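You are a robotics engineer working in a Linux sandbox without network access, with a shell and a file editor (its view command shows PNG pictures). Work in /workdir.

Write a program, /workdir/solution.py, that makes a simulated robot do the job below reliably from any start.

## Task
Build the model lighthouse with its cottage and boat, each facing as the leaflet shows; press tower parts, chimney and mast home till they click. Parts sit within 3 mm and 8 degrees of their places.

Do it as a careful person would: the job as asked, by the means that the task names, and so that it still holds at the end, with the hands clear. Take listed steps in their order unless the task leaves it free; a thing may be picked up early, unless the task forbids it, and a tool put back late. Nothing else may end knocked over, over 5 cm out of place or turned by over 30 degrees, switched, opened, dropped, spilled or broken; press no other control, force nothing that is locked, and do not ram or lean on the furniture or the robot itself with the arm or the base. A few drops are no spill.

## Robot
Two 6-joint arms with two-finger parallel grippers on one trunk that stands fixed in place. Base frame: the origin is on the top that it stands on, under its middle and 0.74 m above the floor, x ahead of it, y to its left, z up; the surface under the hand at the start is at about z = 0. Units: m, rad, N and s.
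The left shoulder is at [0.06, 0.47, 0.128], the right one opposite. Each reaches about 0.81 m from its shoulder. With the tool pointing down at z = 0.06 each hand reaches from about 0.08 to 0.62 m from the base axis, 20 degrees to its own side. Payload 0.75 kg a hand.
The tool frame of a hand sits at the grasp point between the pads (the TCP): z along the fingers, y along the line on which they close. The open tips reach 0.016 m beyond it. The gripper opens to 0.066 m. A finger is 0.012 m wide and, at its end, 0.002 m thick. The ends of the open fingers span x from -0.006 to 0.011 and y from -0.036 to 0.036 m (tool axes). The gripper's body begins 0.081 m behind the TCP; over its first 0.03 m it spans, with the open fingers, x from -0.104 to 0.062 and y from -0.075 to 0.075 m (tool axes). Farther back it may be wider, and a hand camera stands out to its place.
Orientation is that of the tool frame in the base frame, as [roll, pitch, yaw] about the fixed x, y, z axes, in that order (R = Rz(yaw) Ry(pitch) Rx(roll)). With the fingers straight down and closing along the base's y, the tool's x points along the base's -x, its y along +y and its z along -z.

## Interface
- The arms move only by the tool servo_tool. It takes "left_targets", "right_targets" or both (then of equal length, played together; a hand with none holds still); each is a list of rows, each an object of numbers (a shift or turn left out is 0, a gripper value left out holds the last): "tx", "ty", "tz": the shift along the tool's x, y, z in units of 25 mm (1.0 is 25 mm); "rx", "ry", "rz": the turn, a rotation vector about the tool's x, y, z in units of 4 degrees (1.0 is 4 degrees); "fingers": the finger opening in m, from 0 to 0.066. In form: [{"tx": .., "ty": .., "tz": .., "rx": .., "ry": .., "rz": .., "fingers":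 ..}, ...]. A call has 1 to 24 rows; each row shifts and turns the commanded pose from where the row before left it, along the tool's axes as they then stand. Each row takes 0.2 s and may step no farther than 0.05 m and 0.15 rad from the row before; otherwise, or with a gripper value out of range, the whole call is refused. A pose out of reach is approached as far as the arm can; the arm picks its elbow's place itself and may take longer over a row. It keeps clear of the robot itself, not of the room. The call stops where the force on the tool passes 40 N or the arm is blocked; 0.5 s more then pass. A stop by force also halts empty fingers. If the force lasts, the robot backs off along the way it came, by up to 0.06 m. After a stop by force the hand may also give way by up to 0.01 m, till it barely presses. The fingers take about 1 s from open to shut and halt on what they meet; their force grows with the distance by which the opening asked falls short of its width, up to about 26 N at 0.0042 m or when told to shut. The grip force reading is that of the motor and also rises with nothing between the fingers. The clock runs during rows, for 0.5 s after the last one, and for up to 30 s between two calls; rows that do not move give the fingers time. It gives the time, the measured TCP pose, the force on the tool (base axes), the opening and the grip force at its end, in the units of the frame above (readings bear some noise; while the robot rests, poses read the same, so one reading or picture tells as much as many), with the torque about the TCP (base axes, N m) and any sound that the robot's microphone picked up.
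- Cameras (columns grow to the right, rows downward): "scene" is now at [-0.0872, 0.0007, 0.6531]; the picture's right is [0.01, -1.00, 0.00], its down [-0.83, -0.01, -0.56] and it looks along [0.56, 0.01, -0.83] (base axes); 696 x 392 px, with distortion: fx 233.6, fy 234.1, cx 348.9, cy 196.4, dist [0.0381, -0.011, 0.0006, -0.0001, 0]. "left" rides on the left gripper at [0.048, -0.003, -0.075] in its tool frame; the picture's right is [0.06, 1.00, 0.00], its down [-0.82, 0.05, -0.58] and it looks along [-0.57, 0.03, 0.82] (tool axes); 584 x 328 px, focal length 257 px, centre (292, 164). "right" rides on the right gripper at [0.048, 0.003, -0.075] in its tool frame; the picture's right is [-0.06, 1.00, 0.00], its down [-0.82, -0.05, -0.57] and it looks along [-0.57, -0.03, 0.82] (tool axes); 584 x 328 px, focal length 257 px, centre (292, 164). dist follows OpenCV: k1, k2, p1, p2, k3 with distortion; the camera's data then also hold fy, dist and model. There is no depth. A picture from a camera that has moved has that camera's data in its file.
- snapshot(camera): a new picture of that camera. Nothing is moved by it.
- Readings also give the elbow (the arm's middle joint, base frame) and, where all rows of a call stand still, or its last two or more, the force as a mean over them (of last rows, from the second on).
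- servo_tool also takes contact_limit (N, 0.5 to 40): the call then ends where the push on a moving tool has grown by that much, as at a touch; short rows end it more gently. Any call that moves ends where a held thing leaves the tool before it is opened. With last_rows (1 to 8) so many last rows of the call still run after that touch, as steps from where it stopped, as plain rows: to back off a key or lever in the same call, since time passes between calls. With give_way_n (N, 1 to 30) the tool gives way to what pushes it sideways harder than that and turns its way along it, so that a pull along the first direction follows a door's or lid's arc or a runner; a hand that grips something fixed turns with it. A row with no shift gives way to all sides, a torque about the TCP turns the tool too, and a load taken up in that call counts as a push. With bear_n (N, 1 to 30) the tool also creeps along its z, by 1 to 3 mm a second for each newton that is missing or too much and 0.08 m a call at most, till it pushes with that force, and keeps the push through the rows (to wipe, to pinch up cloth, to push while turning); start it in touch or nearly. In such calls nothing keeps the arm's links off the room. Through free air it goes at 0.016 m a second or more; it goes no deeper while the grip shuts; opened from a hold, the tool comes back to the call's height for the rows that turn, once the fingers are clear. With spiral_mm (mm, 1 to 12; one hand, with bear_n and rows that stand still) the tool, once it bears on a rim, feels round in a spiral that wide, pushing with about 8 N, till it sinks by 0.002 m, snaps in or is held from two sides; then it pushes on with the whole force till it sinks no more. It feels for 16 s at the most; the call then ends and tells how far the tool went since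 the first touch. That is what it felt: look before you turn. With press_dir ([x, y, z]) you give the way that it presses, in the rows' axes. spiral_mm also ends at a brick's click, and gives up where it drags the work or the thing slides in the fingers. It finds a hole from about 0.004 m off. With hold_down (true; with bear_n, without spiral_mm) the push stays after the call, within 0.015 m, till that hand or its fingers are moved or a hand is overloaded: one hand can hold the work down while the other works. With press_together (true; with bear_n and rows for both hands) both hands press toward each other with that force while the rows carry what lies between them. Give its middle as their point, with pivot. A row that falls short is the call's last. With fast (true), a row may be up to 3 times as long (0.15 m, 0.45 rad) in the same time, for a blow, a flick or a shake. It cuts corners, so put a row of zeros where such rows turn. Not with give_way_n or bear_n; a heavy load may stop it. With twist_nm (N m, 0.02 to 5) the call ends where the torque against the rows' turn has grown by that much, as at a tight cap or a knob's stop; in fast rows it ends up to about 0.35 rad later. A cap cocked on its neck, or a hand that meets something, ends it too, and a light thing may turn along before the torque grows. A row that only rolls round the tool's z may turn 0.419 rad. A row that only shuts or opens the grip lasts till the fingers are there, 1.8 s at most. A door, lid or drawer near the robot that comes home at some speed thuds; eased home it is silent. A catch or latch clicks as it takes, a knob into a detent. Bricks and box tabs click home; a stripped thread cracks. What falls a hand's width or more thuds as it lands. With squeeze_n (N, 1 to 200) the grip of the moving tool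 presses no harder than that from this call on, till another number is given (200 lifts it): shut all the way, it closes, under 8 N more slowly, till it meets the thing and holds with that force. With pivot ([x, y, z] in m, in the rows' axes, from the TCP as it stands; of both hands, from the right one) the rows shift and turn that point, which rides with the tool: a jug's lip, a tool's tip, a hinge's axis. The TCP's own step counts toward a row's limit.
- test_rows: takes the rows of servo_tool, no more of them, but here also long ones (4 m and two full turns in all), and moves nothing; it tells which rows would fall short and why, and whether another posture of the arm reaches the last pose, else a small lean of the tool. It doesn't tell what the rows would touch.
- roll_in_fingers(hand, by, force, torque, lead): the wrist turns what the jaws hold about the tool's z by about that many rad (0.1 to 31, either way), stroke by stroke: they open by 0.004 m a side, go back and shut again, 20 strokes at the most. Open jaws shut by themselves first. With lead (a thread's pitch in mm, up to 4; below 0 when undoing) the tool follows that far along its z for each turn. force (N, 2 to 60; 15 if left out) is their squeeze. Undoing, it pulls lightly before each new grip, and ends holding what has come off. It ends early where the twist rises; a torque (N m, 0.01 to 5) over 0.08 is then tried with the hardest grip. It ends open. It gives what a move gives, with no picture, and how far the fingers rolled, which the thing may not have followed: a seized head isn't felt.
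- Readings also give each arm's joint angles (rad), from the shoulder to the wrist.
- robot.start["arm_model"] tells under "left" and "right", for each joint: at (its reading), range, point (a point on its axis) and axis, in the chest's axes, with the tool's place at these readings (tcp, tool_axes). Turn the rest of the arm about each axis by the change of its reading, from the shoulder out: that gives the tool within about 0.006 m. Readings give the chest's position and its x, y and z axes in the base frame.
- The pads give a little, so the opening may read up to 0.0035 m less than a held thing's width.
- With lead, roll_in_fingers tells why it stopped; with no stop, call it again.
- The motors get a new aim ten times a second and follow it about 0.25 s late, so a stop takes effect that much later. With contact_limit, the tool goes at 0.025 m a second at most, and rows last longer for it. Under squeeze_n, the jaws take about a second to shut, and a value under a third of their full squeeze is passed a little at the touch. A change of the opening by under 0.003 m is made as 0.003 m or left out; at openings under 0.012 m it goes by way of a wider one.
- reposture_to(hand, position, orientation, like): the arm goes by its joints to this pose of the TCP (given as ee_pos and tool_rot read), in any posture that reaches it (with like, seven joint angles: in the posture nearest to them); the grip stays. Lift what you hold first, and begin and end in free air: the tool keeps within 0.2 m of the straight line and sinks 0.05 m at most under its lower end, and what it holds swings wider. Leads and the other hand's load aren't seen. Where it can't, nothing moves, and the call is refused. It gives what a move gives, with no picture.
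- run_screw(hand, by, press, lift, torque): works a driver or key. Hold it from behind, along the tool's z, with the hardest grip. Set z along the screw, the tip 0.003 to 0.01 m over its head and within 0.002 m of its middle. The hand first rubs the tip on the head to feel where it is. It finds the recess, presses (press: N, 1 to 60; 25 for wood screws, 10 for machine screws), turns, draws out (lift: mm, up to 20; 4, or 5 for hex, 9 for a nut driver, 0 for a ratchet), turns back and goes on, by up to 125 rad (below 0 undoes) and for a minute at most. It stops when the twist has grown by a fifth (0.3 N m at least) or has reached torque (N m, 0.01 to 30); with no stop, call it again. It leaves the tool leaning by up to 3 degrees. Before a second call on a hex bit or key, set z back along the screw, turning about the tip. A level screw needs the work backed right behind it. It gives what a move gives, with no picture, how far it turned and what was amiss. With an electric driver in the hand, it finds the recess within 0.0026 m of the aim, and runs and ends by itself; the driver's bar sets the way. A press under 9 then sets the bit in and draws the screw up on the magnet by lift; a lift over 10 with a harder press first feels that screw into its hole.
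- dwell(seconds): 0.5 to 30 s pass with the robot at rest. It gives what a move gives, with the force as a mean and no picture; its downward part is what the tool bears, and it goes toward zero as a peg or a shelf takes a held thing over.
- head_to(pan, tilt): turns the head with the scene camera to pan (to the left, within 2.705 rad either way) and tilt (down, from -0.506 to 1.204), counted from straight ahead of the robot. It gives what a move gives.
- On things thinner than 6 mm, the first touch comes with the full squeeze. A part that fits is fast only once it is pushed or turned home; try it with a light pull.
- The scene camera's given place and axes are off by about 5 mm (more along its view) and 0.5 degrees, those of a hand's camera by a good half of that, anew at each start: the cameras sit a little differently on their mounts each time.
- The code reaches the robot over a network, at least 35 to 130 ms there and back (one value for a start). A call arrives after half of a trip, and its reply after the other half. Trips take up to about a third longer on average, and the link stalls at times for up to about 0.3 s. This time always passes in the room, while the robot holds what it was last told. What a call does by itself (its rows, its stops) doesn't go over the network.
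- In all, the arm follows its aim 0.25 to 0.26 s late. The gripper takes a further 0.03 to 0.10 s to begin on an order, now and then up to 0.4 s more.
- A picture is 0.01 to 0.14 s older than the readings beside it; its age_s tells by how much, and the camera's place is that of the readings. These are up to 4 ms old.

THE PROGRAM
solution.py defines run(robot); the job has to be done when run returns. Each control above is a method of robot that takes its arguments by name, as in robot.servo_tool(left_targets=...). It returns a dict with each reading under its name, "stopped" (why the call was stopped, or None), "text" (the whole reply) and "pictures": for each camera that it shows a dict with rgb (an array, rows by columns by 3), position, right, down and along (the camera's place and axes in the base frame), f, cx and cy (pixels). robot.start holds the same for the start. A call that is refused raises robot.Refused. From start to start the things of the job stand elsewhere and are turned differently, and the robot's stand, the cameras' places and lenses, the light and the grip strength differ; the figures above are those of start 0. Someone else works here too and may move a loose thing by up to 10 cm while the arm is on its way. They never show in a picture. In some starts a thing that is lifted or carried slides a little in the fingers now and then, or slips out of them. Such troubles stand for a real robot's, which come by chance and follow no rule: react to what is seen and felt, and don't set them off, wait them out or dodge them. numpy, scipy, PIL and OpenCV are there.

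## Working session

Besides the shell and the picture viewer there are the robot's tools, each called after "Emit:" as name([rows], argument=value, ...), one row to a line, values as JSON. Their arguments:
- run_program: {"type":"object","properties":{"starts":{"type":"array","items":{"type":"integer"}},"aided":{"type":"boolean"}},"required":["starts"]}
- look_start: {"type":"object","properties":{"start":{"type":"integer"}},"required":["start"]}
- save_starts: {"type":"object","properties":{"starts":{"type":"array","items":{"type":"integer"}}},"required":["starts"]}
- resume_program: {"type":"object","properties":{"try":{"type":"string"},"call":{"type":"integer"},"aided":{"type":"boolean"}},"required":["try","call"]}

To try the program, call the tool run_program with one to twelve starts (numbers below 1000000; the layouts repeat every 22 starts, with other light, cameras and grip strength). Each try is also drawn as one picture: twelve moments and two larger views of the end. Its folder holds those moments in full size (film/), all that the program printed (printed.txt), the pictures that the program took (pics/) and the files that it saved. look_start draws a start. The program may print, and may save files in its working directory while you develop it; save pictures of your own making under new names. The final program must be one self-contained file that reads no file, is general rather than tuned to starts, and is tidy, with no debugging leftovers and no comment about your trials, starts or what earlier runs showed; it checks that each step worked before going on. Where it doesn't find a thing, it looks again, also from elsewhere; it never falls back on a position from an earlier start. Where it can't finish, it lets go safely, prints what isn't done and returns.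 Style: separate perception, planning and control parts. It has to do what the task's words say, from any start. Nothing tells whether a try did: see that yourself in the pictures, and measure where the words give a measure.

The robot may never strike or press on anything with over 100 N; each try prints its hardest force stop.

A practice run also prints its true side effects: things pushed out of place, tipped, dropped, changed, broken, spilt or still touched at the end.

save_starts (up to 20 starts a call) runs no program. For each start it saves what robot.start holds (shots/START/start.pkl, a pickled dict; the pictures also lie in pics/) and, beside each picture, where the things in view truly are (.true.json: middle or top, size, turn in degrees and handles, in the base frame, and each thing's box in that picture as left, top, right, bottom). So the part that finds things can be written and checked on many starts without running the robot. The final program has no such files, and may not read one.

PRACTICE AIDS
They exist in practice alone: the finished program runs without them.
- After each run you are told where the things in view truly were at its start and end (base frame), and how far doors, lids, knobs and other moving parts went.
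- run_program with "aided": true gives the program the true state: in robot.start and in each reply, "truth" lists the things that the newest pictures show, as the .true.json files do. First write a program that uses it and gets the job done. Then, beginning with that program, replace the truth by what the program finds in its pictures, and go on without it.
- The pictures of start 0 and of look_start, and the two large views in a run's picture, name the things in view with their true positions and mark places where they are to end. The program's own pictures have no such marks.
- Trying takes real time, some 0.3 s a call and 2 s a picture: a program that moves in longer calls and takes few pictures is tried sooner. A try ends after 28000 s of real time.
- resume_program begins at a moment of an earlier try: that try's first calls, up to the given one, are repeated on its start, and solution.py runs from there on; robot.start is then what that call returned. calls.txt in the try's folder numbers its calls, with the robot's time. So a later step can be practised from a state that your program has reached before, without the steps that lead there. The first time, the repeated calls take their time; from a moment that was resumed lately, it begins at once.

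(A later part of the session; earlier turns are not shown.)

Emit:
run_program(starts=[12,13,14,15,16,17,18,19,20,21,4,9], aided=true)

```text
start 12: the program ran to its end; ended at 1652 s after 1281 calls; force stops 0; side effects: none; picture: runs/037_start12/film.png
truly, at the start (base frame, m): model island middle [0.52, -0.01, 0.02], turned 90.0 degrees; model beacon middle [0.608, -0.278, 0.02], turned 91.0 degrees; model cottage middle [0.391, 0.053, 0.018], turned 119.0 degrees; cottage roof middle [0.485, 0.338, 0.023], turned 0.0 degrees; model fishing boat middle [0.634, 0.29, 0.018], turned -91.0 degrees; wheelhouse middle [0.421, 0.331, 0.014], turned 77.0 degrees; tower foot middle [0.412, -0.208, 0.028], turned 76.0 degrees; wide red tower ring middle [0.509, -0.362, 0.026], turned 91.0 degrees; wide white tower ring middle [0.602, -0.201, 0.026], turned 91.0 degrees; narrow red tower ring middle [0.503, -0.277, 0.026], turned 91.0 degrees; narrow white tower ring middle [0.609, -0.356, 0.026], turned 91.0 degrees; tower gallery middle [0.409, -0.363, 0.015], turned 91.0 degrees; lantern glass middle [0.408, -0.283, 0.023], turned 91.0 degrees; lantern dome middle [0.507, -0.197, 0.024], turned 91.0 degrees; model chimney middle [0.517, 0.22, 0.011], turned 81.0 degrees; model mast middle [0.64, 0.21, 0.036], turned 90.0 degrees
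truly, at the end (base frame, m): model island middle [0.52, -0.01, 0.02], turned 90.0 degrees; model cottage middle [0.486, 0.016, 0.047], turned 90.0 degrees; cottage roof middle [0.486, 0.016, 0.077], turned 89.0 degrees; model fishing boat middle [0.562, 0.054, 0.03], turned 90.0 degrees; wheelhouse middle [0.562, 0.036, 0.044], turned -90.0 degrees; tower foot middle [0.502, -0.076, 0.054], turned 89.0 degrees; wide red tower ring middle [0.502, -0.076, 0.09], turned 142.0 degrees; wide white tower ring middle [0.502, -0.076, 0.124], turned 111.0 degrees; narrow red tower ring middle [0.502, -0.076, 0.158], turned 142.0 degrees; narrow white tower ring middle [0.502, -0.076, 0.193], turned 90.0 degrees; tower gallery middle [0.502, -0.076, 0.216], turned 161.0 degrees; lantern glass middle [0.502, -0.076, 0.238], turned 161.0 degrees; lantern dome middle [0.502, -0.076, 0.27], turned 141.0 degrees; model chimney middle [0.486, 0.033, 0.095], turned -178.0 degrees; model mast middle [0.562, 0.067, 0.066], turned 69.0 degrees; blue t-shirt middle [0.301, -0.555, 0.039], its own corners (two of the hem, then the upper outer ends) [[0.297, -0.478, 0.007], [0.328, -0.561, 0.002], [0.201, -0.575, 0.001], [0.373, -0.499, 0.003]], the middle of its top edge [0.226, -0.616, 0.007], 15% lying open
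The model is built.
calls 1281 real 2388

start 13: the program ran to its end; ended at 2535 s after 1888 calls; force stops 0; side effects: none; picture: runs/037_start13/film.png
truly, at the start (base frame, m): model island middle [0.503, 0.001, 0.02], turned -18.0 degrees; model beacon middle [0.631, -0.28, 0.02], turned 90.0 degrees; model cottage middle [0.577, 0.206, 0.022], turned 106.0 degrees; cottage roof middle [0.442, 0.284, 0.023], turned 57.0 degrees; model fishing boat middle [0.58, 0.369, 0.018], turned -112.0 degrees; wheelhouse middle [0.611, 0.294, 0.014], turned -166.0 degrees; tower foot middle [0.436, -0.208, 0.028], turned 75.0 degrees; wide red tower ring middle [0.532, -0.363, 0.026], turned 90.0 degrees; wide white tower ring middle [0.626, -0.203, 0.026], turned 90.0 degrees; narrow red tower ring middle [0.526, -0.278, 0.026], turned 90.0 degrees; narrow white tower ring middle [0.632, -0.358, 0.026], turned 90.0 degrees; tower gallery middle [0.432, -0.363, 0.015], turned 90.0 degrees; lantern glass middle [0.432, -0.283, 0.023], turned 90.0 degrees; lantern dome middle [0.531, -0.198, 0.024], turned 90.0 degrees; model chimney middle [0.667, 0.156, 0.011], turned 6.0 degrees; model mast middle [0.64, 0.21, 0.036], turned 90.0 degrees
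truly, at the end (base frame, m): model island middle [0.502, 0.001, 0.02], turned -18.0 degrees; cottage roof middle [0.537, 0.025, 0.077], turned -18.0 degrees; model fishing boat middle [0.55, -0.06, 0.03], turned -20.0 degrees; wheelhouse middle [0.532, -0.054, 0.044], turned 66.0 degrees; tower foot middle [0.445, 0.038, 0.054], turned -18.0 degrees; wide red tower ring middle [0.445, 0.038, 0.09], turned 75.0 degrees; wide white tower ring middle [0.445, 0.038, 0.124], turned 81.0 degrees; narrow red tower ring middle [0.445, 0.038, 0.158], turned 70.0 degrees; narrow white tower ring middle [0.445, 0.038, 0.193], turned 96.0 degrees; tower gallery middle [0.445, 0.038, 0.216], turned 33.0 degrees; lantern glass middle [0.445, 0.038, 0.238], turned 8.0 degrees; lantern dome middle [0.445, 0.038, 0.27], turned 21.0 degrees; model mast middle [0.562, -0.064, 0.066], turned 29.0 degrees; blue t-shirt middle [0.301, -0.555, 0.039], its own corners (two of the hem, then the upper outer ends) [[0.297, -0.478, 0.007], [0.328, -0.561, 0.002], [0.201, -0.575, 0.001], [0.373, -0.499, 0.003]], the middle of its top edge [0.226, -0.616, 0.007], 15% lying open; first lighthouse tray middle [0.531, -0.283, 0.007], turned 90.0 degrees; second lighthouse tray middle [0.537, 0.281, 0.007], turned 90.0 degrees
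Trying again: there is no free path for the right arm
Trying again: there is no free path for the right arm
Trying again: there is no free path for the right arm
Trying again: the fingers don't get down to the chimney
Trying again: the fingers don't get down to the chimney
Trying again: the fingers don't get down to the chimney
The model is built.
calls 1888 real 3269

start 14: the program ran to its end; ended at 1574 s after 1221 calls; force stops 0; side effects: none; picture: runs/037_start14/film.png
truly, at the start (base frame, m): model island middle [0.524, -0.015, 0.02], turned 94.0 degrees; model beacon middle [0.653, -0.303, 0.02], turned 88.0 degrees; model cottage middle [0.589, 0.212, 0.022], turned 4.0 degrees; cottage roof middle [0.453, 0.317, 0.023], turned -113.0 degrees; model fishing boat middle [0.614, 0.359, 0.018], turned -67.0 degrees; wheelhouse middle [0.511, 0.345, 0.014], turned 9.0 degrees; tower foot middle [0.46, -0.226, 0.028], turned 73.0 degrees; wide red tower ring middle [0.55, -0.383, 0.026], turned 88.0 degrees; wide white tower ring middle [0.65, -0.226, 0.026], turned 88.0 degrees; narrow red tower ring middle [0.548, -0.298, 0.026], turned 88.0 degrees; narrow white tower ring middle [0.651, -0.381, 0.026], turned 88.0 degrees; tower gallery middle [0.45, -0.38, 0.015], turned 88.0 degrees; lantern glass middle [0.453, -0.3, 0.023], turned 88.0 degrees; lantern dome middle [0.555, -0.218, 0.024], turned 88.0 degrees; model chimney middle [0.393, 0.067, 0.007], turned 26.0 degrees; model mast middle [0.65, 0.215, 0.036], turned 92.0 degrees
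truly, at the end (base frame, m): model island middle [0.523, -0.015, 0.02], turned 94.0 degrees; model cottage middle [0.488, 0.009, 0.047], turned 93.0 degrees; cottage roof middle [0.487, 0.009, 0.077], turned 93.0 degrees; model fishing boat middle [0.562, 0.052, 0.03], turned 94.0 degrees; wheelhouse middle [0.563, 0.033, 0.044], turned 4.0 degrees; tower foot middle [0.51, -0.082, 0.054], turned 94.0 degrees; wide red tower ring middle [0.51, -0.082, 0.09], turned 102.0 degrees; wide white tower ring middle [0.51, -0.082, 0.124], turned 113.0 degrees; narrow red tower ring middle [0.51, -0.082, 0.158], turned 82.0 degrees; narrow white tower ring middle [0.51, -0.082, 0.192], turned 102.0 degrees; tower gallery middle [0.51, -0.082, 0.215], turned 173.0 degrees; lantern glass middle [0.51, -0.082, 0.238], turned 59.0 degrees; lantern dome middle [0.51, -0.082, 0.27], turned 62.0 degrees; model chimney middle [0.486, 0.026, 0.095], turned 114.0 degrees; model mast middle [0.561, 0.065, 0.066], turned 75.0 degrees; blue t-shirt middle [0.301, -0.555, 0.039], its own corners (two of the hem, then the upper outer ends) [[0.297, -0.478, 0.007], [0.328, -0.561, 0.002], [0.201, -0.575, 0.001], [0.373, -0.499, 0.003]], the middle of its top edge [0.226, -0.616, 0.007], 15% lying open
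The model is built.
calls 1221 real 2153

start 15: the program ran to its end; ended at 3041 s after 2201 calls; force stops 0; side effects: lh boat is still touched; picture: runs/037_start15/film.png
truly, at the start (base frame, m): model island middle [0.57, -0.06, 0.02], turned 90.0 degrees; model beacon middle [0.685, -0.344, 0.02], turned 87.0 degrees; model cottage middle [0.462, 0.169, 0.022], turned -70.0 degrees; cottage roof middle [0.471, 0.312, 0.023], turned -34.0 degrees; model fishing boat middle [0.574, 0.209, 0.018], turned -177.0 degrees; wheelhouse middle [0.492, 0.232, 0.014], turned -112.0 degrees; tower foot middle [0.495, -0.261, 0.028], turned 72.0 degrees; wide red tower ring middle [0.581, -0.421, 0.026], turned 87.0 degrees; wide white tower ring middle [0.685, -0.267, 0.026], turned 87.0 degrees; narrow red tower ring middle [0.581, -0.336, 0.026], turned 87.0 degrees; narrow white tower ring middle [0.681, -0.422, 0.026], turned 87.0 degrees; tower gallery middle [0.481, -0.416, 0.015], turned 87.0 degrees; lantern glass middle [0.486, -0.336, 0.023], turned 87.0 degrees; lantern dome middle [0.59, -0.257, 0.024], turned 87.0 degrees; model chimney middle [0.562, 0.079, 0.007], turned -42.0 degrees; model mast middle [0.69, 0.16, 0.036], turned 90.0 degrees
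truly, at the end (base frame, m): model island middle [0.567, -0.058, 0.02], turned 92.0 degrees; model cottage middle [0.532, -0.033, 0.047], turned 92.0 degrees; cottage roof middle [0.533, -0.034, 0.077], turned 92.0 degrees; model fishing boat middle [0.608, 0.006, 0.05], turned 91.0 degrees; wheelhouse middle [0.492, 0.232, 0.014], turned -112.0 degrees; tower foot middle [0.55, -0.124, 0.054], turned 92.0 degrees; wide red tower ring middle [0.55, -0.125, 0.09], turned 112.0 degrees; wide white tower ring middle [0.55, -0.124, 0.124], turned 99.0 degrees; narrow red tower ring middle [0.55, -0.124, 0.158], turned 114.0 degrees; narrow white tower ring middle [0.55, -0.124, 0.192], turned 117.0 degrees; tower gallery middle [0.55, -0.124, 0.215], turned 179.0 degrees; lantern glass middle [0.55, -0.124, 0.238], turned 178.0 degrees; lantern dome middle [0.55, -0.124, 0.27], turned 131.0 degrees; model chimney middle [0.532, -0.017, 0.095], turned 155.0 degrees; second lighthouse tray middle [0.59, 0.23, 0.007], turned 90.0 degrees; blue t-shirt middle [0.351, -0.605, 0.039], its own corners (two of the hem, then the upper outer ends) [[0.347, -0.528, 0.007], [0.378, -0.611, 0.002], [0.251, -0.625, 0.001], [0.423, -0.549, 0.003]], the middle of its top edge [0.276, -0.666, 0.007], 15% lying open
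Trying again: the foot doesn't show where the fingers should have it
Trying again: the foot doesn't show where the fingers should have it
Trying again: the foot doesn't show where the fingers should have it
Trying again: the foot doesn't show where the fingers should have it
Trying again: the fingers don't get down to the foot
Trying again: the cottage doesn't show where the fingers should have it
Trying again: the boat doesn't go onto its peg
^^^^^^^^^^^^^^^^^^^^^^^^^^^^^^^^^^
  File "solution.py", line 2021, in follow
    self.send(commands[1:])
    ~~~~~~~~~^^^^^^^^^^^^^^
  File "solution.py", line 1974, in send
    reply = self.robot.servo_tool(**{self.side + "_targets": rows})
  File "<string>", line 15, in call
SystemError: dev cap

calls 2201 real 4188

start 16: the program ran to its end; ended at 1798 s after 1399 calls; force stops 0; side effects: none; picture: runs/037_start16/film.png
truly, at the start (base frame, m): model island middle [0.495, -0.056, 0.02], turned 96.0 degrees; model beacon middle [0.63, -0.332, 0.02], turned 90.0 degrees; model cottage middle [0.699, 0.042, 0.018], turned 138.0 degrees; cottage roof middle [0.496, 0.327, 0.023], turned 45.0 degrees; model fishing boat middle [0.575, 0.308, 0.018], turned -72.0 degrees; wheelhouse middle [0.476, 0.181, 0.014], turned 96.0 degrees; tower foot middle [0.435, -0.26, 0.028], turned 75.0 degrees; wide red tower ring middle [0.53, -0.415, 0.026], turned 90.0 degrees; wide white tower ring middle [0.625, -0.255, 0.026], turned 90.0 degrees; narrow red tower ring middle [0.525, -0.33, 0.026], turned 90.0 degrees; narrow white tower ring middle [0.63, -0.41, 0.026], turned 90.0 degrees; tower gallery middle [0.43, -0.415, 0.015], turned 90.0 degrees; lantern glass middle [0.43, -0.335, 0.023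], turned 90.0 degrees; lantern dome middle [0.53, -0.25, 0.024], turned 90.0 degrees; model chimney middle [0.46, 0.14, 0.011], turned 97.0 degrees; model mast middle [0.64, 0.16, 0.036], turned 90.0 degrees
truly, at the end (base frame, m): model island middle [0.495, -0.056, 0.02], turned 96.0 degrees; model cottage middle [0.459, -0.034, 0.047], turned 96.0 degrees; cottage roof middle [0.458, -0.034, 0.077], turned 96.0 degrees; model fishing boat middle [0.531, 0.013, 0.03], turned 97.0 degrees; wheelhouse middle [0.532, -0.006, 0.044], turned 97.0 degrees; tower foot middle [0.485, -0.124, 0.054], turned 98.0 degrees; wide red tower ring middle [0.485, -0.124, 0.09], turned 127.0 degrees; wide white tower ring middle [0.485, -0.124, 0.124], turned 107.0 degrees; narrow red tower ring middle [0.485, -0.124, 0.158], turned 116.0 degrees; narrow white tower ring middle [0.485, -0.124, 0.192], turned 127.0 degrees; tower gallery middle [0.485, -0.124, 0.215], turned 173.0 degrees; lantern glass middle [0.485, -0.124, 0.238], turned 169.0 degrees; lantern dome middle [0.485, -0.124, 0.27], turned 136.0 degrees; model chimney middle [0.457, -0.017, 0.095], turned 127.0 degrees; model mast middle [0.529, 0.025, 0.066], turned 66.0 degrees; blue t-shirt middle [0.301, -0.605, 0.039], its own corners (two of the hem, then the upper outer ends) [[0.297, -0.528, 0.007], [0.328, -0.611, 0.002], [0.201, -0.625, 0.001], [0.373, -0.549, 0.003]], the middle of its top edge [0.226, -0.666, 0.007], 15% lying open
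Trying again: the fingers don't get down to the wide red ring
Trying again: the gallery isn't where it was
Trying again: the cottage doesn't show where the fingers should have it
Trying again: the cottage doesn't show where the fingers should have it
The model is built.
calls 1399 real 2568

start 17: the program ran to its end; ended at 2910 s after 2045 calls; force stops 0; side effects: none; picture: runs/037_start17/film.png
truly, at the start (base frame, m): model island middle [0.44, -0.046, 0.02], turned -93.0 degrees; model beacon middle [0.636, -0.383, 0.02], turned 91.0 degrees; model cottage middle [0.586, 0.141, 0.022], turned 66.0 degrees; cottage roof middle [0.428, 0.242, 0.023], turned -14.0 degrees; model fishing boat middle [0.521, 0.246, 0.018], turned -80.0 degrees; wheelhouse middle [0.554, 0.313, 0.014], turned 141.0 degrees; tower foot middle [0.44, -0.313, 0.028], turned 76.0 degrees; wide red tower ring middle [0.537, -0.467, 0.026], turned 91.0 degrees; wide white tower ring middle [0.63, -0.306, 0.026], turned 91.0 degrees; narrow red tower ring middle [0.531, -0.382, 0.026], turned 91.0 degrees; narrow white tower ring middle [0.637, -0.461, 0.026], turned 91.0 degrees; tower gallery middle [0.437, -0.468, 0.015], turned 91.0 degrees; lantern glass middle [0.436, -0.388, 0.023], turned 91.0 degrees; lantern dome middle [0.535, -0.302, 0.024], turned 91.0 degrees; model chimney middle [0.669, 0.037, 0.007], turned -3.0 degrees; model mast middle [0.64, 0.16, 0.036], turned 90.0 degrees
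truly, at the end (base frame, m): model island middle [0.436, -0.051, 0.02], turned -93.0 degrees; model cottage middle [0.468, -0.078, 0.047], turned -93.0 degrees; cottage roof middle [0.468, -0.078, 0.077], turned -94.0 degrees; model fishing boat middle [0.39, -0.111, 0.03], turned -93.0 degrees; wheelhouse middle [0.391, -0.092, 0.044], turned 179.0 degrees; tower foot middle [0.458, 0.014, 0.054], turned -92.0 degrees; wide red tower ring middle [0.458, 0.014, 0.09], turned -178.0 degrees; wide white tower ring middle [0.458, 0.014, 0.124], turned 135.0 degrees; narrow red tower ring middle [0.458, 0.014, 0.158], turned 166.0 degrees; narrow white tower ring middle [0.458, 0.014, 0.192], turned 165.0 degrees; tower gallery middle [0.458, 0.014, 0.215], turned -163.0 degrees; lantern glass middle [0.458, 0.014, 0.238], turned -127.0 degrees; lantern dome middle [0.458, 0.014, 0.27], turned -152.0 degrees; model chimney middle [0.467, -0.095, 0.095], turned 136.0 degrees; model mast middle [0.389, -0.124, 0.066], turned 56.0 degrees; blue t-shirt middle [0.301, -0.605, 0.039], its own corners (two of the hem, then the upper outer ends) [[0.297, -0.528, 0.007], [0.328, -0.611, 0.002], [0.201, -0.625, 0.001], [0.373, -0.549, 0.003]], the middle of its top edge [0.226, -0.666, 0.007], 15% lying open
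Trying again: the foot doesn't go onto its peg
Trying again: the fingers don't get down to the cottage
The model is built.
calls 2045 real 3869

start 18: the program ran to its end; ended at 2114 s after 1681 calls; force stops 0; side effects: none; picture: runs/037_start18/film.png
truly, at the start (base frame, m): model island middle [0.507, 0.039, 0.02], turned 159.0 degrees; model beacon middle [0.605, -0.237, 0.02], turned 88.0 degrees; model cottage middle [0.453, 0.261, 0.022], turned 100.0 degrees; cottage roof middle [0.556, 0.428, 0.023], turned 12.0 degrees; model fishing boat middle [0.568, 0.349, 0.018], turned 5.0 degrees; wheelhouse middle [0.514, 0.291, 0.014], turned -65.0 degrees; tower foot middle [0.413, -0.159, 0.028], turned 73.0 degrees; wide red tower ring middle [0.503, -0.317, 0.026], turned 88.0 degrees; wide white tower ring middle [0.603, -0.16, 0.026], turned 88.0 degrees; narrow red tower ring middle [0.5, -0.232, 0.026], turned 88.0 degrees; narrow white tower ring middle [0.603, -0.315, 0.026], turned 88.0 degrees; tower gallery middle [0.403, -0.314, 0.015], turned 88.0 degrees; lantern glass middle [0.405, -0.234, 0.023], turned 88.0 degrees; lantern dome middle [0.508, -0.152, 0.024], turned 88.0 degrees; model chimney middle [0.486, 0.185, 0.006], turned -102.0 degrees; model mast middle [0.648, 0.261, 0.036], turned 90.0 degrees
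truly, at the end (base frame, m): model island middle [0.508, 0.04, 0.02], turned 158.0 degrees; model cottage middle [0.471, 0.018, 0.047], turned 158.0 degrees; cottage roof middle [0.471, 0.018, 0.077], turned 158.0 degrees; model fishing boat middle [0.464, 0.104, 0.03], turned 158.0 degrees; wheelhouse middle [0.481, 0.097, 0.044], turned -112.0 degrees; tower foot middle [0.562, -0.002, 0.054], turned 157.0 degrees; wide red tower ring middle [0.562, -0.002, 0.09], turned 35.0 degrees; wide white tower ring middle [0.562, -0.002, 0.124], turned 65.0 degrees; narrow red tower ring middle [0.562, -0.002, 0.158], turned -13.0 degrees; narrow white tower ring middle [0.562, -0.002, 0.192], turned 38.0 degrees; tower gallery middle [0.562, -0.002, 0.215], turned 139.0 degrees; lantern glass middle [0.562, -0.002, 0.238], turned 7.0 degrees; lantern dome middle [0.562, -0.002, 0.27], turned 18.0 degrees; model chimney middle [0.455, 0.024, 0.095], turned -180.0 degrees; model mast middle [0.452, 0.108, 0.066], turned 69.0 degrees; blue t-shirt middle [0.301, -0.505, 0.039], its own corners (two of the hem, then the upper outer ends) [[0.297, -0.428, 0.007], [0.328, -0.511, 0.002], [0.201, -0.525, 0.001], [0.373, -0.449, 0.003]], the middle of its top edge [0.226, -0.566, 0.007], 15% lying open
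Trying again: stopped in row 9 (right hand): the held thing left the tool; the commanded pose is now the measured one
Trying again: no arm can bring the gallery to its place
Trying again: no arm can bring the gallery to its place
Trying again: no arm can bring the gallery to its place
Trying again: no arm can bring the gallery to its place
Trying again: the gallery doesn't show where the fingers should have it
The model is built.
calls 1681 real 2798

start 19: the program ran to its end; ended at 1939 s after 1472 calls; force stops 0; side effects: none; picture: runs/037_start19/film.png
truly, at the start (base frame, m): model island middle [0.521, -0.018, 0.02], turned 82.0 degrees; model beacon middle [0.629, -0.297, 0.02], turned 93.0 degrees; model cottage middle [0.445, 0.21, 0.022], turned 100.0 degrees; cottage roof middle [0.524, 0.265, 0.023], turned 0.0 degrees; model fishing boat middle [0.596, 0.369, 0.018], turned -30.0 degrees; wheelhouse middle [0.67, 0.264, 0.014], turned -148.0 degrees; tower foot middle [0.43, -0.237, 0.028], turned 78.0 degrees; wide red tower ring middle [0.534, -0.386, 0.026], turned 93.0 degrees; wide white tower ring middle [0.62, -0.221, 0.026], turned 93.0 degrees; narrow red tower ring middle [0.524, -0.302, 0.026], turned 93.0 degrees; narrow white tower ring middle [0.634, -0.375, 0.026], turned 93.0 degrees; tower gallery middle [0.434, -0.392, 0.015], turned 93.0 degrees; lantern glass middle [0.43, -0.312, 0.023], turned 93.0 degrees; lantern dome middle [0.525, -0.221, 0.024], turned 93.0 degrees; model chimney middle [0.705, 0.1, 0.007], turned 149.0 degrees; model mast middle [0.64, 0.21, 0.036], turned 90.0 degrees
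truly, at the end (base frame, m): model island middle [0.521, -0.018, 0.02], turned 82.0 degrees; model cottage middle [0.492, 0.013, 0.047], turned 81.0 degrees; cottage roof middle [0.491, 0.013, 0.077], turned 81.0 degrees; model fishing boat middle [0.573, 0.04, 0.03], turned 82.0 degrees; wheelhouse middle [0.57, 0.021, 0.044], turned 172.0 degrees; tower foot middle [0.494, -0.08, 0.054], turned 82.0 degrees; wide red tower ring middle [0.494, -0.08, 0.09], turned 113.0 degrees; wide white tower ring middle [0.494, -0.08, 0.124], turned 105.0 degrees; narrow red tower ring middle [0.494, -0.08, 0.158], turned 133.0 degrees; narrow white tower ring middle [0.494, -0.08, 0.192], turned 123.0 degrees; tower gallery middle [0.494, -0.08, 0.215], turned 174.0 degrees; lantern glass middle [0.494, -0.08, 0.237], turned 146.0 degrees; lantern dome middle [0.494, -0.08, 0.27], turned 145.0 degrees; model chimney middle [0.494, 0.03, 0.095], turned -163.0 degrees; model mast middle [0.575, 0.052, 0.066], turned 72.0 degrees; blue t-shirt middle [0.301, -0.555, 0.039], its own corners (two of the hem, then the upper outer ends) [[0.297, -0.478, 0.007], [0.328, -0.561, 0.002], [0.201, -0.575, 0.001], [0.373, -0.499, 0.003]], the middle of its top edge [0.226, -0.616, 0.007], 15% lying open
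Trying again: the cottage doesn't show where the fingers should have it
Trying again: the cottage doesn't show where the fingers should have it
Trying again: the wheelhouse isn't where it was
The model is built.
calls 1472 real 2682

start 20: the program ran to its end; ended at 2821 s after 1993 calls; force stops 0; side effects: none; picture: runs/037_start20/film.png
truly, at the start (base frame, m): model island middle [0.526, -0.002, 0.02], turned 12.0 degrees; model beacon middle [0.666, -0.266, 0.02], turned 92.0 degrees; model cottage middle [0.42, 0.143, 0.018], turned -27.0 degrees; cottage roof middle [0.544, 0.372, 0.023], turned 144.0 degrees; model fishing boat middle [0.632, 0.427, 0.018], turned -138.0 degrees; wheelhouse middle [0.587, 0.302, 0.014], turned 167.0 degrees; tower foot middle [0.47, -0.199, 0.028], turned 77.0 degrees; wide red tower ring middle [0.569, -0.352, 0.026], turned 92.0 degrees; wide white tower ring middle [0.659, -0.189, 0.026], turned 92.0 degrees; narrow red tower ring middle [0.561, -0.267, 0.026], turned 92.0 degrees; narrow white tower ring middle [0.668, -0.344, 0.026], turned 92.0 degrees; tower gallery middle [0.469, -0.354, 0.015], turned 92.0 degrees; lantern glass middle [0.467, -0.274, 0.023], turned 92.0 degrees; lantern dome middle [0.564, -0.187, 0.024], turned 92.0 degrees; model chimney middle [0.571, 0.161, 0.007], turned 46.0 degrees; model mast middle [0.64, 0.26, 0.036], turned 90.0 degrees
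truly, at the end (base frame, m): model island middle [0.525, -0.002, 0.02], turned 13.0 degrees; model cottage middle [0.543, 0.037, 0.047], turned 13.0 degrees; cottage roof middle [0.543, 0.037, 0.077], turned 13.0 degrees; model fishing boat middle [0.597, -0.03, 0.03], turned 11.0 degrees; wheelhouse middle [0.576, -0.034, 0.046], turned 101.0 degrees; tower foot middle [0.457, 0.001, 0.054], turned 13.0 degrees; wide red tower ring middle [0.457, 0.001, 0.09], turned 112.0 degrees; wide white tower ring middle [0.457, 0.001, 0.124], turned 110.0 degrees; narrow red tower ring middle [0.457, 0.001, 0.158], turned 83.0 degrees; narrow white tower ring middle [0.457, 0.001, 0.192], turned 102.0 degrees; tower gallery middle [0.457, 0.001, 0.215], turned 35.0 degrees; lantern glass middle [0.457, 0.001, 0.238], turned 36.0 degrees; lantern dome middle [0.457, 0.001, 0.27], turned 72.0 degrees; model chimney middle [0.56, 0.041, 0.095], turned 151.0 degrees; model mast middle [0.61, -0.028, 0.066], turned 10.0 degrees; blue t-shirt middle [0.301, -0.505, 0.039], its own corners (two of the hem, then the upper outer ends) [[0.297, -0.428, 0.007], [0.328, -0.511, 0.002], [0.201, -0.525, 0.001], [0.373, -0.449, 0.003]], the middle of its top edge [0.226, -0.566, 0.007], 15% lying open
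Trying again: no arm can bring the wheelhouse to its place
Trying again: no arm can bring the wheelhouse to its place
Trying again: no arm can bring the wheelhouse to its place
Trying again: no arm can bring the wheelhouse to its place
Trying again: no arm can bring the wheelhouse to its place
Trying again: no arm can bring the wheelhouse to its place
Trying again: no arm can bring the wheelhouse to its place
Trying again: no arm can bring the wheelhouse to its place
Trying again: no arm can bring the wheelhouse to its place
Trying again: no arm can bring the wheelhouse to its place
Trying again: no arm can bring the wheelhouse to its place
Trying again: no arm can bring the wheelhouse to its place
Trying again: no arm can bring the wheelhouse to its place
Trying again: no arm can bring the wheelhouse to its place
Trying again: no arm can bring the wheelhouse to its place
Trying again: no arm can bring the wheelhouse to its place
Trying again: no arm can bring the wheelhouse to its place
Giving up: the wheelhouse can't be got into its place.
Not done: wheelhouse.
calls 1993 real 3599

start 21: the program ran to its end; ended at 1600 s after 1231 calls; force stops 0; side effects: none; picture: runs/037_start21/film.png
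truly, at the start (base frame, m): model island middle [0.494, 0.003, 0.02], turned 94.0 degrees; model beacon middle [0.617, -0.303, 0.02], turned 90.0 degrees; model cottage middle [0.653, 0.105, 0.018], turned -36.0 degrees; cottage roof middle [0.479, 0.379, 0.023], turned -86.0 degrees; model fishing boat middle [0.57, 0.362, 0.018], turned 106.0 degrees; wheelhouse middle [0.586, 0.286, 0.014], turned -7.0 degrees; tower foot middle [0.421, -0.232, 0.028], turned 75.0 degrees; wide red tower ring middle [0.517, -0.386, 0.026], turned 90.0 degrees; wide white tower ring middle [0.611, -0.226, 0.026], turned 90.0 degrees; narrow red tower ring middle [0.512, -0.301, 0.026], turned 90.0 degrees; narrow white tower ring middle [0.617, -0.381, 0.026], turned 90.0 degrees; tower gallery middle [0.417, -0.387, 0.015], turned 90.0 degrees; lantern glass middle [0.417, -0.307, 0.023], turned 90.0 degrees; lantern dome middle [0.516, -0.221, 0.024], turned 90.0 degrees; model chimney middle [0.678, 0.037, 0.007], turned -176.0 degrees; model mast middle [0.642, 0.218, 0.036], turned 90.0 degrees
truly, at the end (base frame, m): model island middle [0.494, 0.003, 0.02], turned 94.0 degrees; model cottage middle [0.459, 0.027, 0.047], turned 94.0 degrees; cottage roof middle [0.458, 0.028, 0.077], turned 94.0 degrees; model fishing boat middle [0.533, 0.069, 0.03], turned 94.0 degrees; wheelhouse middle [0.535, 0.051, 0.044], turned 4.0 degrees; tower foot middle [0.48, -0.064, 0.054], turned 95.0 degrees; wide red tower ring middle [0.48, -0.064, 0.09], turned 124.0 degrees; wide white tower ring middle [0.481, -0.064, 0.124], turned 115.0 degrees; narrow red tower ring middle [0.481, -0.064, 0.158], turned 94.0 degrees; narrow white tower ring middle [0.481, -0.064, 0.192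], turned 118.0 degrees; tower gallery middle [0.481, -0.064, 0.215], turned 174.0 degrees; lantern glass middle [0.481, -0.064, 0.238], turned 2.0 degrees; lantern dome middle [0.481, -0.064, 0.27], turned 143.0 degrees; model chimney middle [0.457, 0.045, 0.095], turned 79.0 degrees; model mast middle [0.533, 0.082, 0.066], turned 83.0 degrees; blue t-shirt middle [0.301, -0.555, 0.039], its own corners (two of the hem, then the upper outer ends) [[0.297, -0.478, 0.007], [0.328, -0.561, 0.002], [0.201, -0.575, 0.001], [0.373, -0.499, 0.003]], the middle of its top edge [0.226, -0.616, 0.007], 15% lying open
Trying again: the glass isn't where it was
The model is built.
calls 1231 real 2139

start 4: the program ran to its end; ended at 3029 s after 2201 calls; force stops 0; side effects: none; picture: runs/037_start4/film.png
truly, at the start (base frame, m): model island middle [0.446, -0.046, 0.02], turned -93.0 degrees; model beacon middle [0.642, -0.357, 0.02], turned 88.0 degrees; model cottage middle [0.459, 0.157, 0.022], turned 10.0 degrees; cottage roof middle [0.667, 0.23, 0.023], turned -68.0 degrees; model fishing boat middle [0.57, 0.306, 0.018], turned 130.0 degrees; wheelhouse middle [0.465, 0.257, 0.014], turned -128.0 degrees; tower foot middle [0.45, -0.278, 0.028], turned 73.0 degrees; wide red tower ring middle [0.539, -0.436, 0.026], turned 88.0 degrees; wide white tower ring middle [0.64, -0.28, 0.026], turned 88.0 degrees; narrow red tower ring middle [0.537, -0.351, 0.026], turned 88.0 degrees; narrow white tower ring middle [0.639, -0.435, 0.026], turned 88.0 degrees; tower gallery middle [0.439, -0.433, 0.015], turned 88.0 degrees; lantern glass middle [0.442, -0.353, 0.023], turned 88.0 degrees; lantern dome middle [0.545, -0.271, 0.024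], turned 88.0 degrees; model chimney middle [0.708, 0.067, 0.007], turned -155.0 degrees; model mast middle [0.64, 0.16, 0.036], turned 90.0 degrees
truly, at the end (base frame, m): model island middle [0.442, -0.049, 0.02], turned -92.0 degrees; model cottage middle [0.475, -0.075, 0.047], turned -92.0 degrees; cottage roof middle [0.474, -0.075, 0.077], turned -92.0 degrees; model fishing boat middle [0.397, -0.112, 0.03], turned -91.0 degrees; wheelhouse middle [0.465, 0.258, 0.014], turned -128.0 degrees; tower foot middle [0.461, 0.017, 0.054], turned -93.0 degrees; wide red tower ring middle [0.462, 0.017, 0.09], turned 97.0 degrees; wide white tower ring middle [0.462, 0.017, 0.124], turned 103.0 degrees; narrow red tower ring middle [0.462, 0.017, 0.158], turned 74.0 degrees; narrow white tower ring middle [0.462, 0.017, 0.193], turned 134.0 degrees; tower gallery middle [0.462, 0.017, 0.216], turned 28.0 degrees; lantern glass middle [0.462, 0.017, 0.238], turned 17.0 degrees; lantern dome middle [0.462, 0.017, 0.27], turned 28.0 degrees; model chimney middle [0.474, -0.092, 0.095], turned -136.0 degrees; model mast middle [0.686, 0.451, 0.032], turned 120.0 degrees; lighthouse leaflet middle [0.205, -0.085, 0.133], turned 80.0 degrees
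Trying again: the foot doesn't go onto its peg
Trying again: the fingers don't get down to the foot
Trying again: the boat doesn't go onto its peg
^^^^^^^^^^^^^^^^^^^^^^^^^^^^^^^^^^
  File "solution.py", line 2021, in follow
    self.send(commands[1:])
    ~~~~~~~~~^^^^^^^^^^^^^^
  File "solution.py", line 1974, in send
    reply = self.robot.servo_tool(**{self.side + "_targets": rows})
  File "<string>", line 15, in call
SystemError: dev cap

calls 2201 real 4266

start 9: the program ran to its end; ended at 2399 s after 1696 calls; force stops 2, the hardest at 40 N; side effects: none; picture: runs/037_start9/film.png
truly, at the start (base frame, m): model island middle [0.516, -0.018, 0.02], turned 14.0 degrees; model beacon middle [0.631, -0.293, 0.02], turned 95.0 degrees; model cottage middle [0.449, 0.21, 0.022], turned 99.0 degrees; cottage roof middle [0.432, 0.348, 0.023], turned -93.0 degrees; model fishing boat middle [0.531, 0.311, 0.018], turned 0.0 degrees; wheelhouse middle [0.632, 0.236, 0.014], turned 97.0 degrees; tower foot middle [0.431, -0.237, 0.028], turned 80.0 degrees; wide red tower ring middle [0.539, -0.384, 0.026], turned 95.0 degrees; wide white tower ring middle [0.62, -0.217, 0.026], turned 95.0 degrees; narrow red tower ring middle [0.527, -0.3, 0.026], turned 95.0 degrees; narrow white tower ring middle [0.638, -0.371, 0.026], turned 95.0 degrees; tower gallery middle [0.439, -0.392, 0.015], turned 95.0 degrees; lantern glass middle [0.432, -0.312, 0.023], turned 95.0 degrees; lantern dome middle [0.525, -0.219, 0.024], turned 95.0 degrees; model chimney middle [0.601, 0.11, 0.007], turned -58.0 degrees; model mast middle [0.644, 0.206, 0.036], turned 89.0 degrees
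truly, at the end (base frame, m): model island middle [0.515, -0.018, 0.02], turned 14.0 degrees; model cottage middle [0.532, 0.022, 0.047], turned 14.0 degrees; cottage roof middle [0.531, 0.022, 0.077], turned 14.0 degrees; model fishing boat middle [0.588, -0.044, 0.03], turned 16.0 degrees; wheelhouse middle [0.569, -0.049, 0.044], turned 20.0 degrees; tower foot middle [0.447, -0.017, 0.054], turned 16.0 degrees; wide red tower ring middle [0.447, -0.017, 0.09], turned 150.0 degrees; wide white tower ring middle [0.447, -0.017, 0.124], turned 126.0 degrees; narrow red tower ring middle [0.447, -0.017, 0.158], turned 153.0 degrees; narrow white tower ring middle [0.447, -0.017, 0.192], turned 155.0 degrees; tower gallery middle [0.447, -0.017, 0.215], turned -165.0 degrees; lantern glass middle [0.447, -0.017, 0.238], turned -159.0 degrees; lantern dome middle [0.447, -0.017, 0.27], turned 165.0 degrees; model chimney middle [0.548, 0.026, 0.095], turned 134.0 degrees; model mast middle [0.6, -0.04, 0.066], turned -40.0 degrees; blue t-shirt middle [0.301, -0.555, 0.039], its own corners (two of the hem, then the upper outer ends) [[0.297, -0.478, 0.007], [0.328, -0.561, 0.002], [0.201, -0.575, 0.001], [0.373, -0.499, 0.003]], the middle of its top edge [0.226, -0.616, 0.007], 15% lying open
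Trying again: the boat isn't where it was
Trying again: the boat doesn't show where the fingers should have it
Trying again: stopped in row 2 (right hand): the force on the tool passed its limit at 40 N (the readings are from after the stop); the commanded pose is now the measured one
The model is built.
calls 1696 real 3230
```

```bash
cd /workdir; python3 dev/sm.py 037_start15 | cut -c1-230 | grep -v " inspect .*\[-*0.0 -*0.0 -*0.0 | -*0.0 -*0.0 -*0.0\]$"
```

```text
# 037_start15
  2 survey_table  
  39 examine gallery   0.55 0.55 True err[0.4 -1.6 -1.2] tilt 0/0
  46 examine glass   0.62 True err[-1.1 -1.7 -0.1] tilt 0/0
  49 examine mast   0.87 True err[0.7 2.3 0.5] tilt 0/0
  54 examine foot   0.73 m-0 0.69 m2226 True err[-0.3 -2.6 0.5] yaw -0 tilt 0/0
  63 foot R20 > 20 x0 p0  foot@91:.17! islan@91:.32 [T91 the foot doesn't show where the fingers should have it]
  91 back off  
  93 set_down foot right exact w56 lean 20  
  117 examine foot   0.62 m-0 0.63 m1838 True err[-1.9 -1.9 -0.2] yaw -1 tilt 0/0
  124 foot R20 > 20 x0 p0  foot@152:.30 foot@157:.19! islan@157:.28 [T157 the foot doesn't show where the fingers should have it]
  157 back off  
  164 set_down foot right exact w56 lean 20   islan@167:.33
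  187 examine foot   0.73 m-0 0.75 m859 True err[-1.9 0.1 -0.7] yaw 2 tilt 0/0
  196 foot R30 > 30 x0 p0  foot@223:.29 foot@226:.16! islan@226:.37 [T226 the foot doesn't show where the fingers should have it]
  226 back off  
  228 set_down foot right exact w56 lean 30   foot@231:.27
  251 examine foot   0.63 m-0 0.67 m69 m3188 True err[-2.1 1.1 -0.5] yaw 1 tilt 0/0
  263 foot R25   foot@274:.32 foot@278:.31 foot@295:.16! [T295 the foot doesn't show where the fingers should have it]
  295 back off  
  297 set_down foot right exact w56 lean 25   islan@300:.37
  321 examine foot   0.74 m-0 0.74 m-0 m1817 True err[-2.3 0.1 -0.6] yaw -1 tilt 0/0
  337 foot R30   [T358 the fingers don't get down to the foot]
  358 back off  
  365 examine foot   0.74 m-0 0.73 m-0 m1833 True err[-2.3 -0.0 -0.7] yaw -1 tilt 0/0
  381 foot R15 > 15 x1 p24 
  444 inspect foot   True [-0.5 -0.2 1.3 | 0.3 -0.8 -0.1]
  450 press again foot  
  450 foot R36 top x1 p12  snap
  482 wrr R20 > 19 x1 p24  snap
  540 wwr R30 > 29 x1 p12  holde@547:.10! snap
  594 nrr R25 > 24 x1 p0 
  639 inspect nrr   wwr@643:.35 wwr@646:.10! True [-0.3 -0.1 2.3 | -0.0 -1.3 -0.0]
  646 press again nrr  
  646 nrr R36 top x1 p9  snap
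  677 nwr R30 > 29 x1 p0 
  722 inspect nwr   nwr@729:.13! wwr@729:.04! True [-1.8 0.0 2.7 | -0.1 -1.6 0.0]
  729 press again nwr  
  729 nwr R36 top x1 p9  snap
  761 gallery R35 > 35 x1 p0 
  806 inspect gallery   nwr@812:.02! wwr@812:.07 True [-0.4 -0.1 1.1 | -0.7 0.7 0.0]
  812 press again gallery  
  812 gallery R38 top x1 p18  snap
  846 beacon R35 > 34 x1 p0 
  893 inspect beacon   nwr@900:.05! wwr@900:.12 True [0.9 0.5 -0.2 | 1.7 -2.1 0.0] [0.9 0.5 -0.2 | 1.7 -2.1 0.0]
  900 glass R40 > 39 x1 p0  glass@912:.35 glass@925:.35 glass@933:.37 pop,pop snap,snap
  952 inspect glass   beaco@956:.00! glass@959:.03! nwr@959:.05! wwr@959:.17 True [-1.0 -0.1 2.0 | 0.1 -1.2 -0.0]
  959 press again glass  
  959 glass R41 x0 p18  snap
  991 dome R40 > 39 x1 p0 
  1034 inspect dome   glass@1041:.02 nwr@1041:.02 True [0.3 -0.1 1.1 | -1.8 1.0 -0.0]
  1041 press again dome  
  1041 dome R43 x0 p21  snap
  1077 examine cottage   0.76 m124 0.72 m2423 True err[-2.1 1.4 -1.0] yaw -0 tilt 0/0
  1085 cottage L15 > DOWN 15  
  1137 examine cottage   0.69 m1500 True err[-1.9 2.0 -0.6] yaw 0 tilt 0/0
  1140 cottage L60   cotta@1166:.08! [T1166 the cottage doesn't show where the fingers should have it]
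  1166 back off  
  1168 set_down cottage left exact w34 lean 60  
  1192 examine cottage   0.63 m296 0.59 m1329 True err[-1.3 -0.9 -1.1] yaw -0 tilt 0/0
  1202 cottage L60 > 60 x1 p9 
  1253 inspect cottage   True [-0.1 0.3 -0.1 | 0.2 -0.4 0.1] [-0.1 0.3 -0.1 | 0.2 -0.4 0.1]
  1263 examine roof   0.79 m5369 True err[-1.1 1.5 -1.1] yaw -1 tilt 0/0
  1268 roof L15 > DOWN 15  
  1316 examine roof   0.81 m4264 True err[-2.9 2.2 -1.0] yaw 0 tilt 0/0
  1320 roof L55 > 55 x1 p9 
  1371 inspect roof   cotta@1375:.39 True [0.2 0.9 0.2 | 0.6 -0.5 1.1] [0.2 0.9 0.2 | 0.6 -0.5 1.1]
  1381 examine chimney   0.83 0.82 True err[0.0 1.2 -1.1] tilt 90/90
  1389 chimney L35 pinch > DOWN 35  
  1440 examine chimney   0.77 0.78 True err[-1.4 2.2 0.5] tilt 90/90
  1447 chimney L-45 > 45 x1 p18  snap
  1501 examine boat   0.69 m3879 True err[-1.4 1.3 -0.4] yaw 0 tilt 0/1
  1505 boat L45 > 44 x5 p9 
  1610 inspect boat   True [0.4 2.8 0.2 | 0.0 -0.4 0.4] NOSIT[0.4 2.8 0.2 | 0.0 -0.4 0.4]
  1617 boat L45 > DOWN 36  
  1669 examine boat   0.53 0.59 m4145 True err[-0.9 -0.8 -2.6] yaw -1 tilt 0/4
  1678 boat L52 > 50 x12 p0  [T1872 the boat doesn't go onto its peg]
  1872 back off  
  1879 set_down boat left exact w5 lean 49  
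  1902 examine boat   0.52 0.55 m6900 True err[-0.6 0.1 -1.6] yaw -0 tilt 0/0
  1912 boat L45 > 44 x3 p9 
  1987 inspect boat   True [0.6 2.8 0.2 | -0.2 -0.6 0.0] NOSIT[0.6 2.8 0.2 | -0.2 -0.6 0.0]
  1994 boat L45 > DOWN 38  
  2044 examine boat   0.53 0.59 m4885 True err[-0.7 -2.6 -2.6] yaw 0 tilt 0/4
  2053 boat L48 > 44 x5 p9 
  2159 inspect boat   True [0.6 2.9 0.4 | -0.4 -0.9 0.5] NOSIT[0.6 2.9 0.4 | -0.4 -0.9 0.5]
  2166 boat L46 > 38 x0 p0 
  2201 set_down boat left exact w5 lean 38   EXC SystemError: dev cap EXC SystemError: dev cap
```

```bash
cd /workdir && python3 dev/sm.py 037_start20 | cut -c1-200 | grep -v " inspect .*\[-*0.0 -*0.0 -*0.0 | -*0.0 -*0.0 -*0.0\]$" | head -52
```

```text
# 037_start20
  2 survey_table  
  38 examine boat   0.53 0.64 m7676 True err[-1.1 4.5 0.5] yaw 0 tilt 0/2
  46 examine foot   0.84 m-0 0.81 m-0 m3096 True err[-1.6 -2.1 0.4] yaw -1 tilt 0/0
  60 foot R20 > 20 x1 p18  snap
  113 wrr R25 > 25 x1 p9  holde@117:.35 snap
  163 wwr R30 > 30 x1 p21  holde@179:.16! snap
  218 nrr R30 > 30 x1 p0 
  268 inspect nrr   True [-0.1 -0.3 1.3 | 0.6 -0.7 -0.0]
  275 press again nrr  
  275 nrr R36 top x1 p12  snap,pop snap
  307 nwr R35 > 34 x1 p0 
  354 inspect nwr   True [-0.4 0.1 1.2 | 0.4 -0.1 0.1]
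  363 press again nwr  
  363 nwr R40 top x1 p12  snap,pop snap
  396 gallery R35 > 35 x1 p0 
  444 inspect gallery   True [-0.3 -0.4 1.5 | 0.3 -0.2 0.0]
  452 press again gallery  
  452 gallery L45 top x1 p6  galle@456:.39 snap
  484 beacon R40 > 39 x3 p0 
  546 inspect beacon   True [0.9 -0.3 -0.3 | 0.9 -0.7 -0.0] [0.9 -0.3 -0.3 | 0.9 -0.7 -0.0]
  556 glass R40 > 40 x2 p0 
  618 inspect glass   beaco@622:.00! True [-0.4 -0.2 1.5 | -0.6 -0.3 0.0]
  627 press again glass  
  627 glass R45 x0 p15  snap
  659 dome R40 > 40 x1 p0 
  702 inspect dome   True [0.9 -0.4 1.4 | 0.8 -0.7 -0.0]
  711 press again dome  
  711 dome R46 x0 p9  snap
  743 examine cottage   0.69 m435 0.69 m2130 True err[-5.6 1.3 -0.5] yaw 1 tilt 0/0
  751 cottage L40 > 40 x2 p9 
  818 inspect cottage   cotta@829:.39 True [0.1 -1.3 3.0 | 0.0 -0.1 -0.2] NOSIT[0.1 -1.3 3.0 | 0.0 -0.1 -0.2]
  829 press again cottage  
  829 cottage L40 x0 p9  cotta@836:.26 cotta@839:.34 cotta@843:.22! cotta@848:.30
  860 inspect cottage   True [0.9 -3.2 5.1 | 18.6 4.1 0.3] NOSIT[0.9 -3.2 5.1 | 18.6 4.1 0.3]
  869 cottage L41 > DOWN 60   foot@875:.18 islan@902:.33
  925 examine cottage   0.71 m1741 True err[-3.0 2.4 -0.6] yaw 0 tilt 0/0
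  928 cottage L40 > 39 x4 p9  islan@966:.39 islan@1010:.39
  1028 inspect cottage   cotta@1037:.00! True [-0.5 -1.8 6.9 | 22.9 2.0 -4.9] NOSIT[-0.5 -1.8 6.9 | 22.9 2.0 -4.9]
  1037 cottage L37 > DOWN 60  
  1089 examine cottage   0.72 m1628 True err[-3.6 2.2 -1.1] yaw -0 tilt 0/0
  1092 cottage L40 > 56 x5 p9 
  1204 inspect cottage   True [-0.2 0.3 -0.1 | -0.7 -0.4 -0.4] [-0.2 0.3 -0.1 | -0.7 -0.4 -0.4]
  1214 examine roof   0.61 m4510 True err[-0.7 2.8 -2.6] yaw 0 tilt 0/0
  1220 roof L40 > 39 x1 p9 
  1273 inspect roof   True [-0.3 -0.0 0.5 | 0.7 0.3 -1.1] [-0.3 -0.0 0.5 | 0.7 0.3 -1.1]
  1282 examine chimney   0.79 0.79 True err[-1.0 1.9 -2.4] tilt 90/90
  1291 chimney L-30 > 60 x8 p15  snap
  1443 boat L21 > DOWN 20  
  1497 examine boat   0.66 m4876 True err[-2.0 1.3 -1.2] yaw 0 tilt 0/0
  1501 boat R40 > 39 x2 p9 
  1577 inspect boat   True [1.8 -1.3 0.4 | -1.3 -0.4 -0.5] [1.8 -1.3 0.4 | -1.3 -0.4 -0.5]
```

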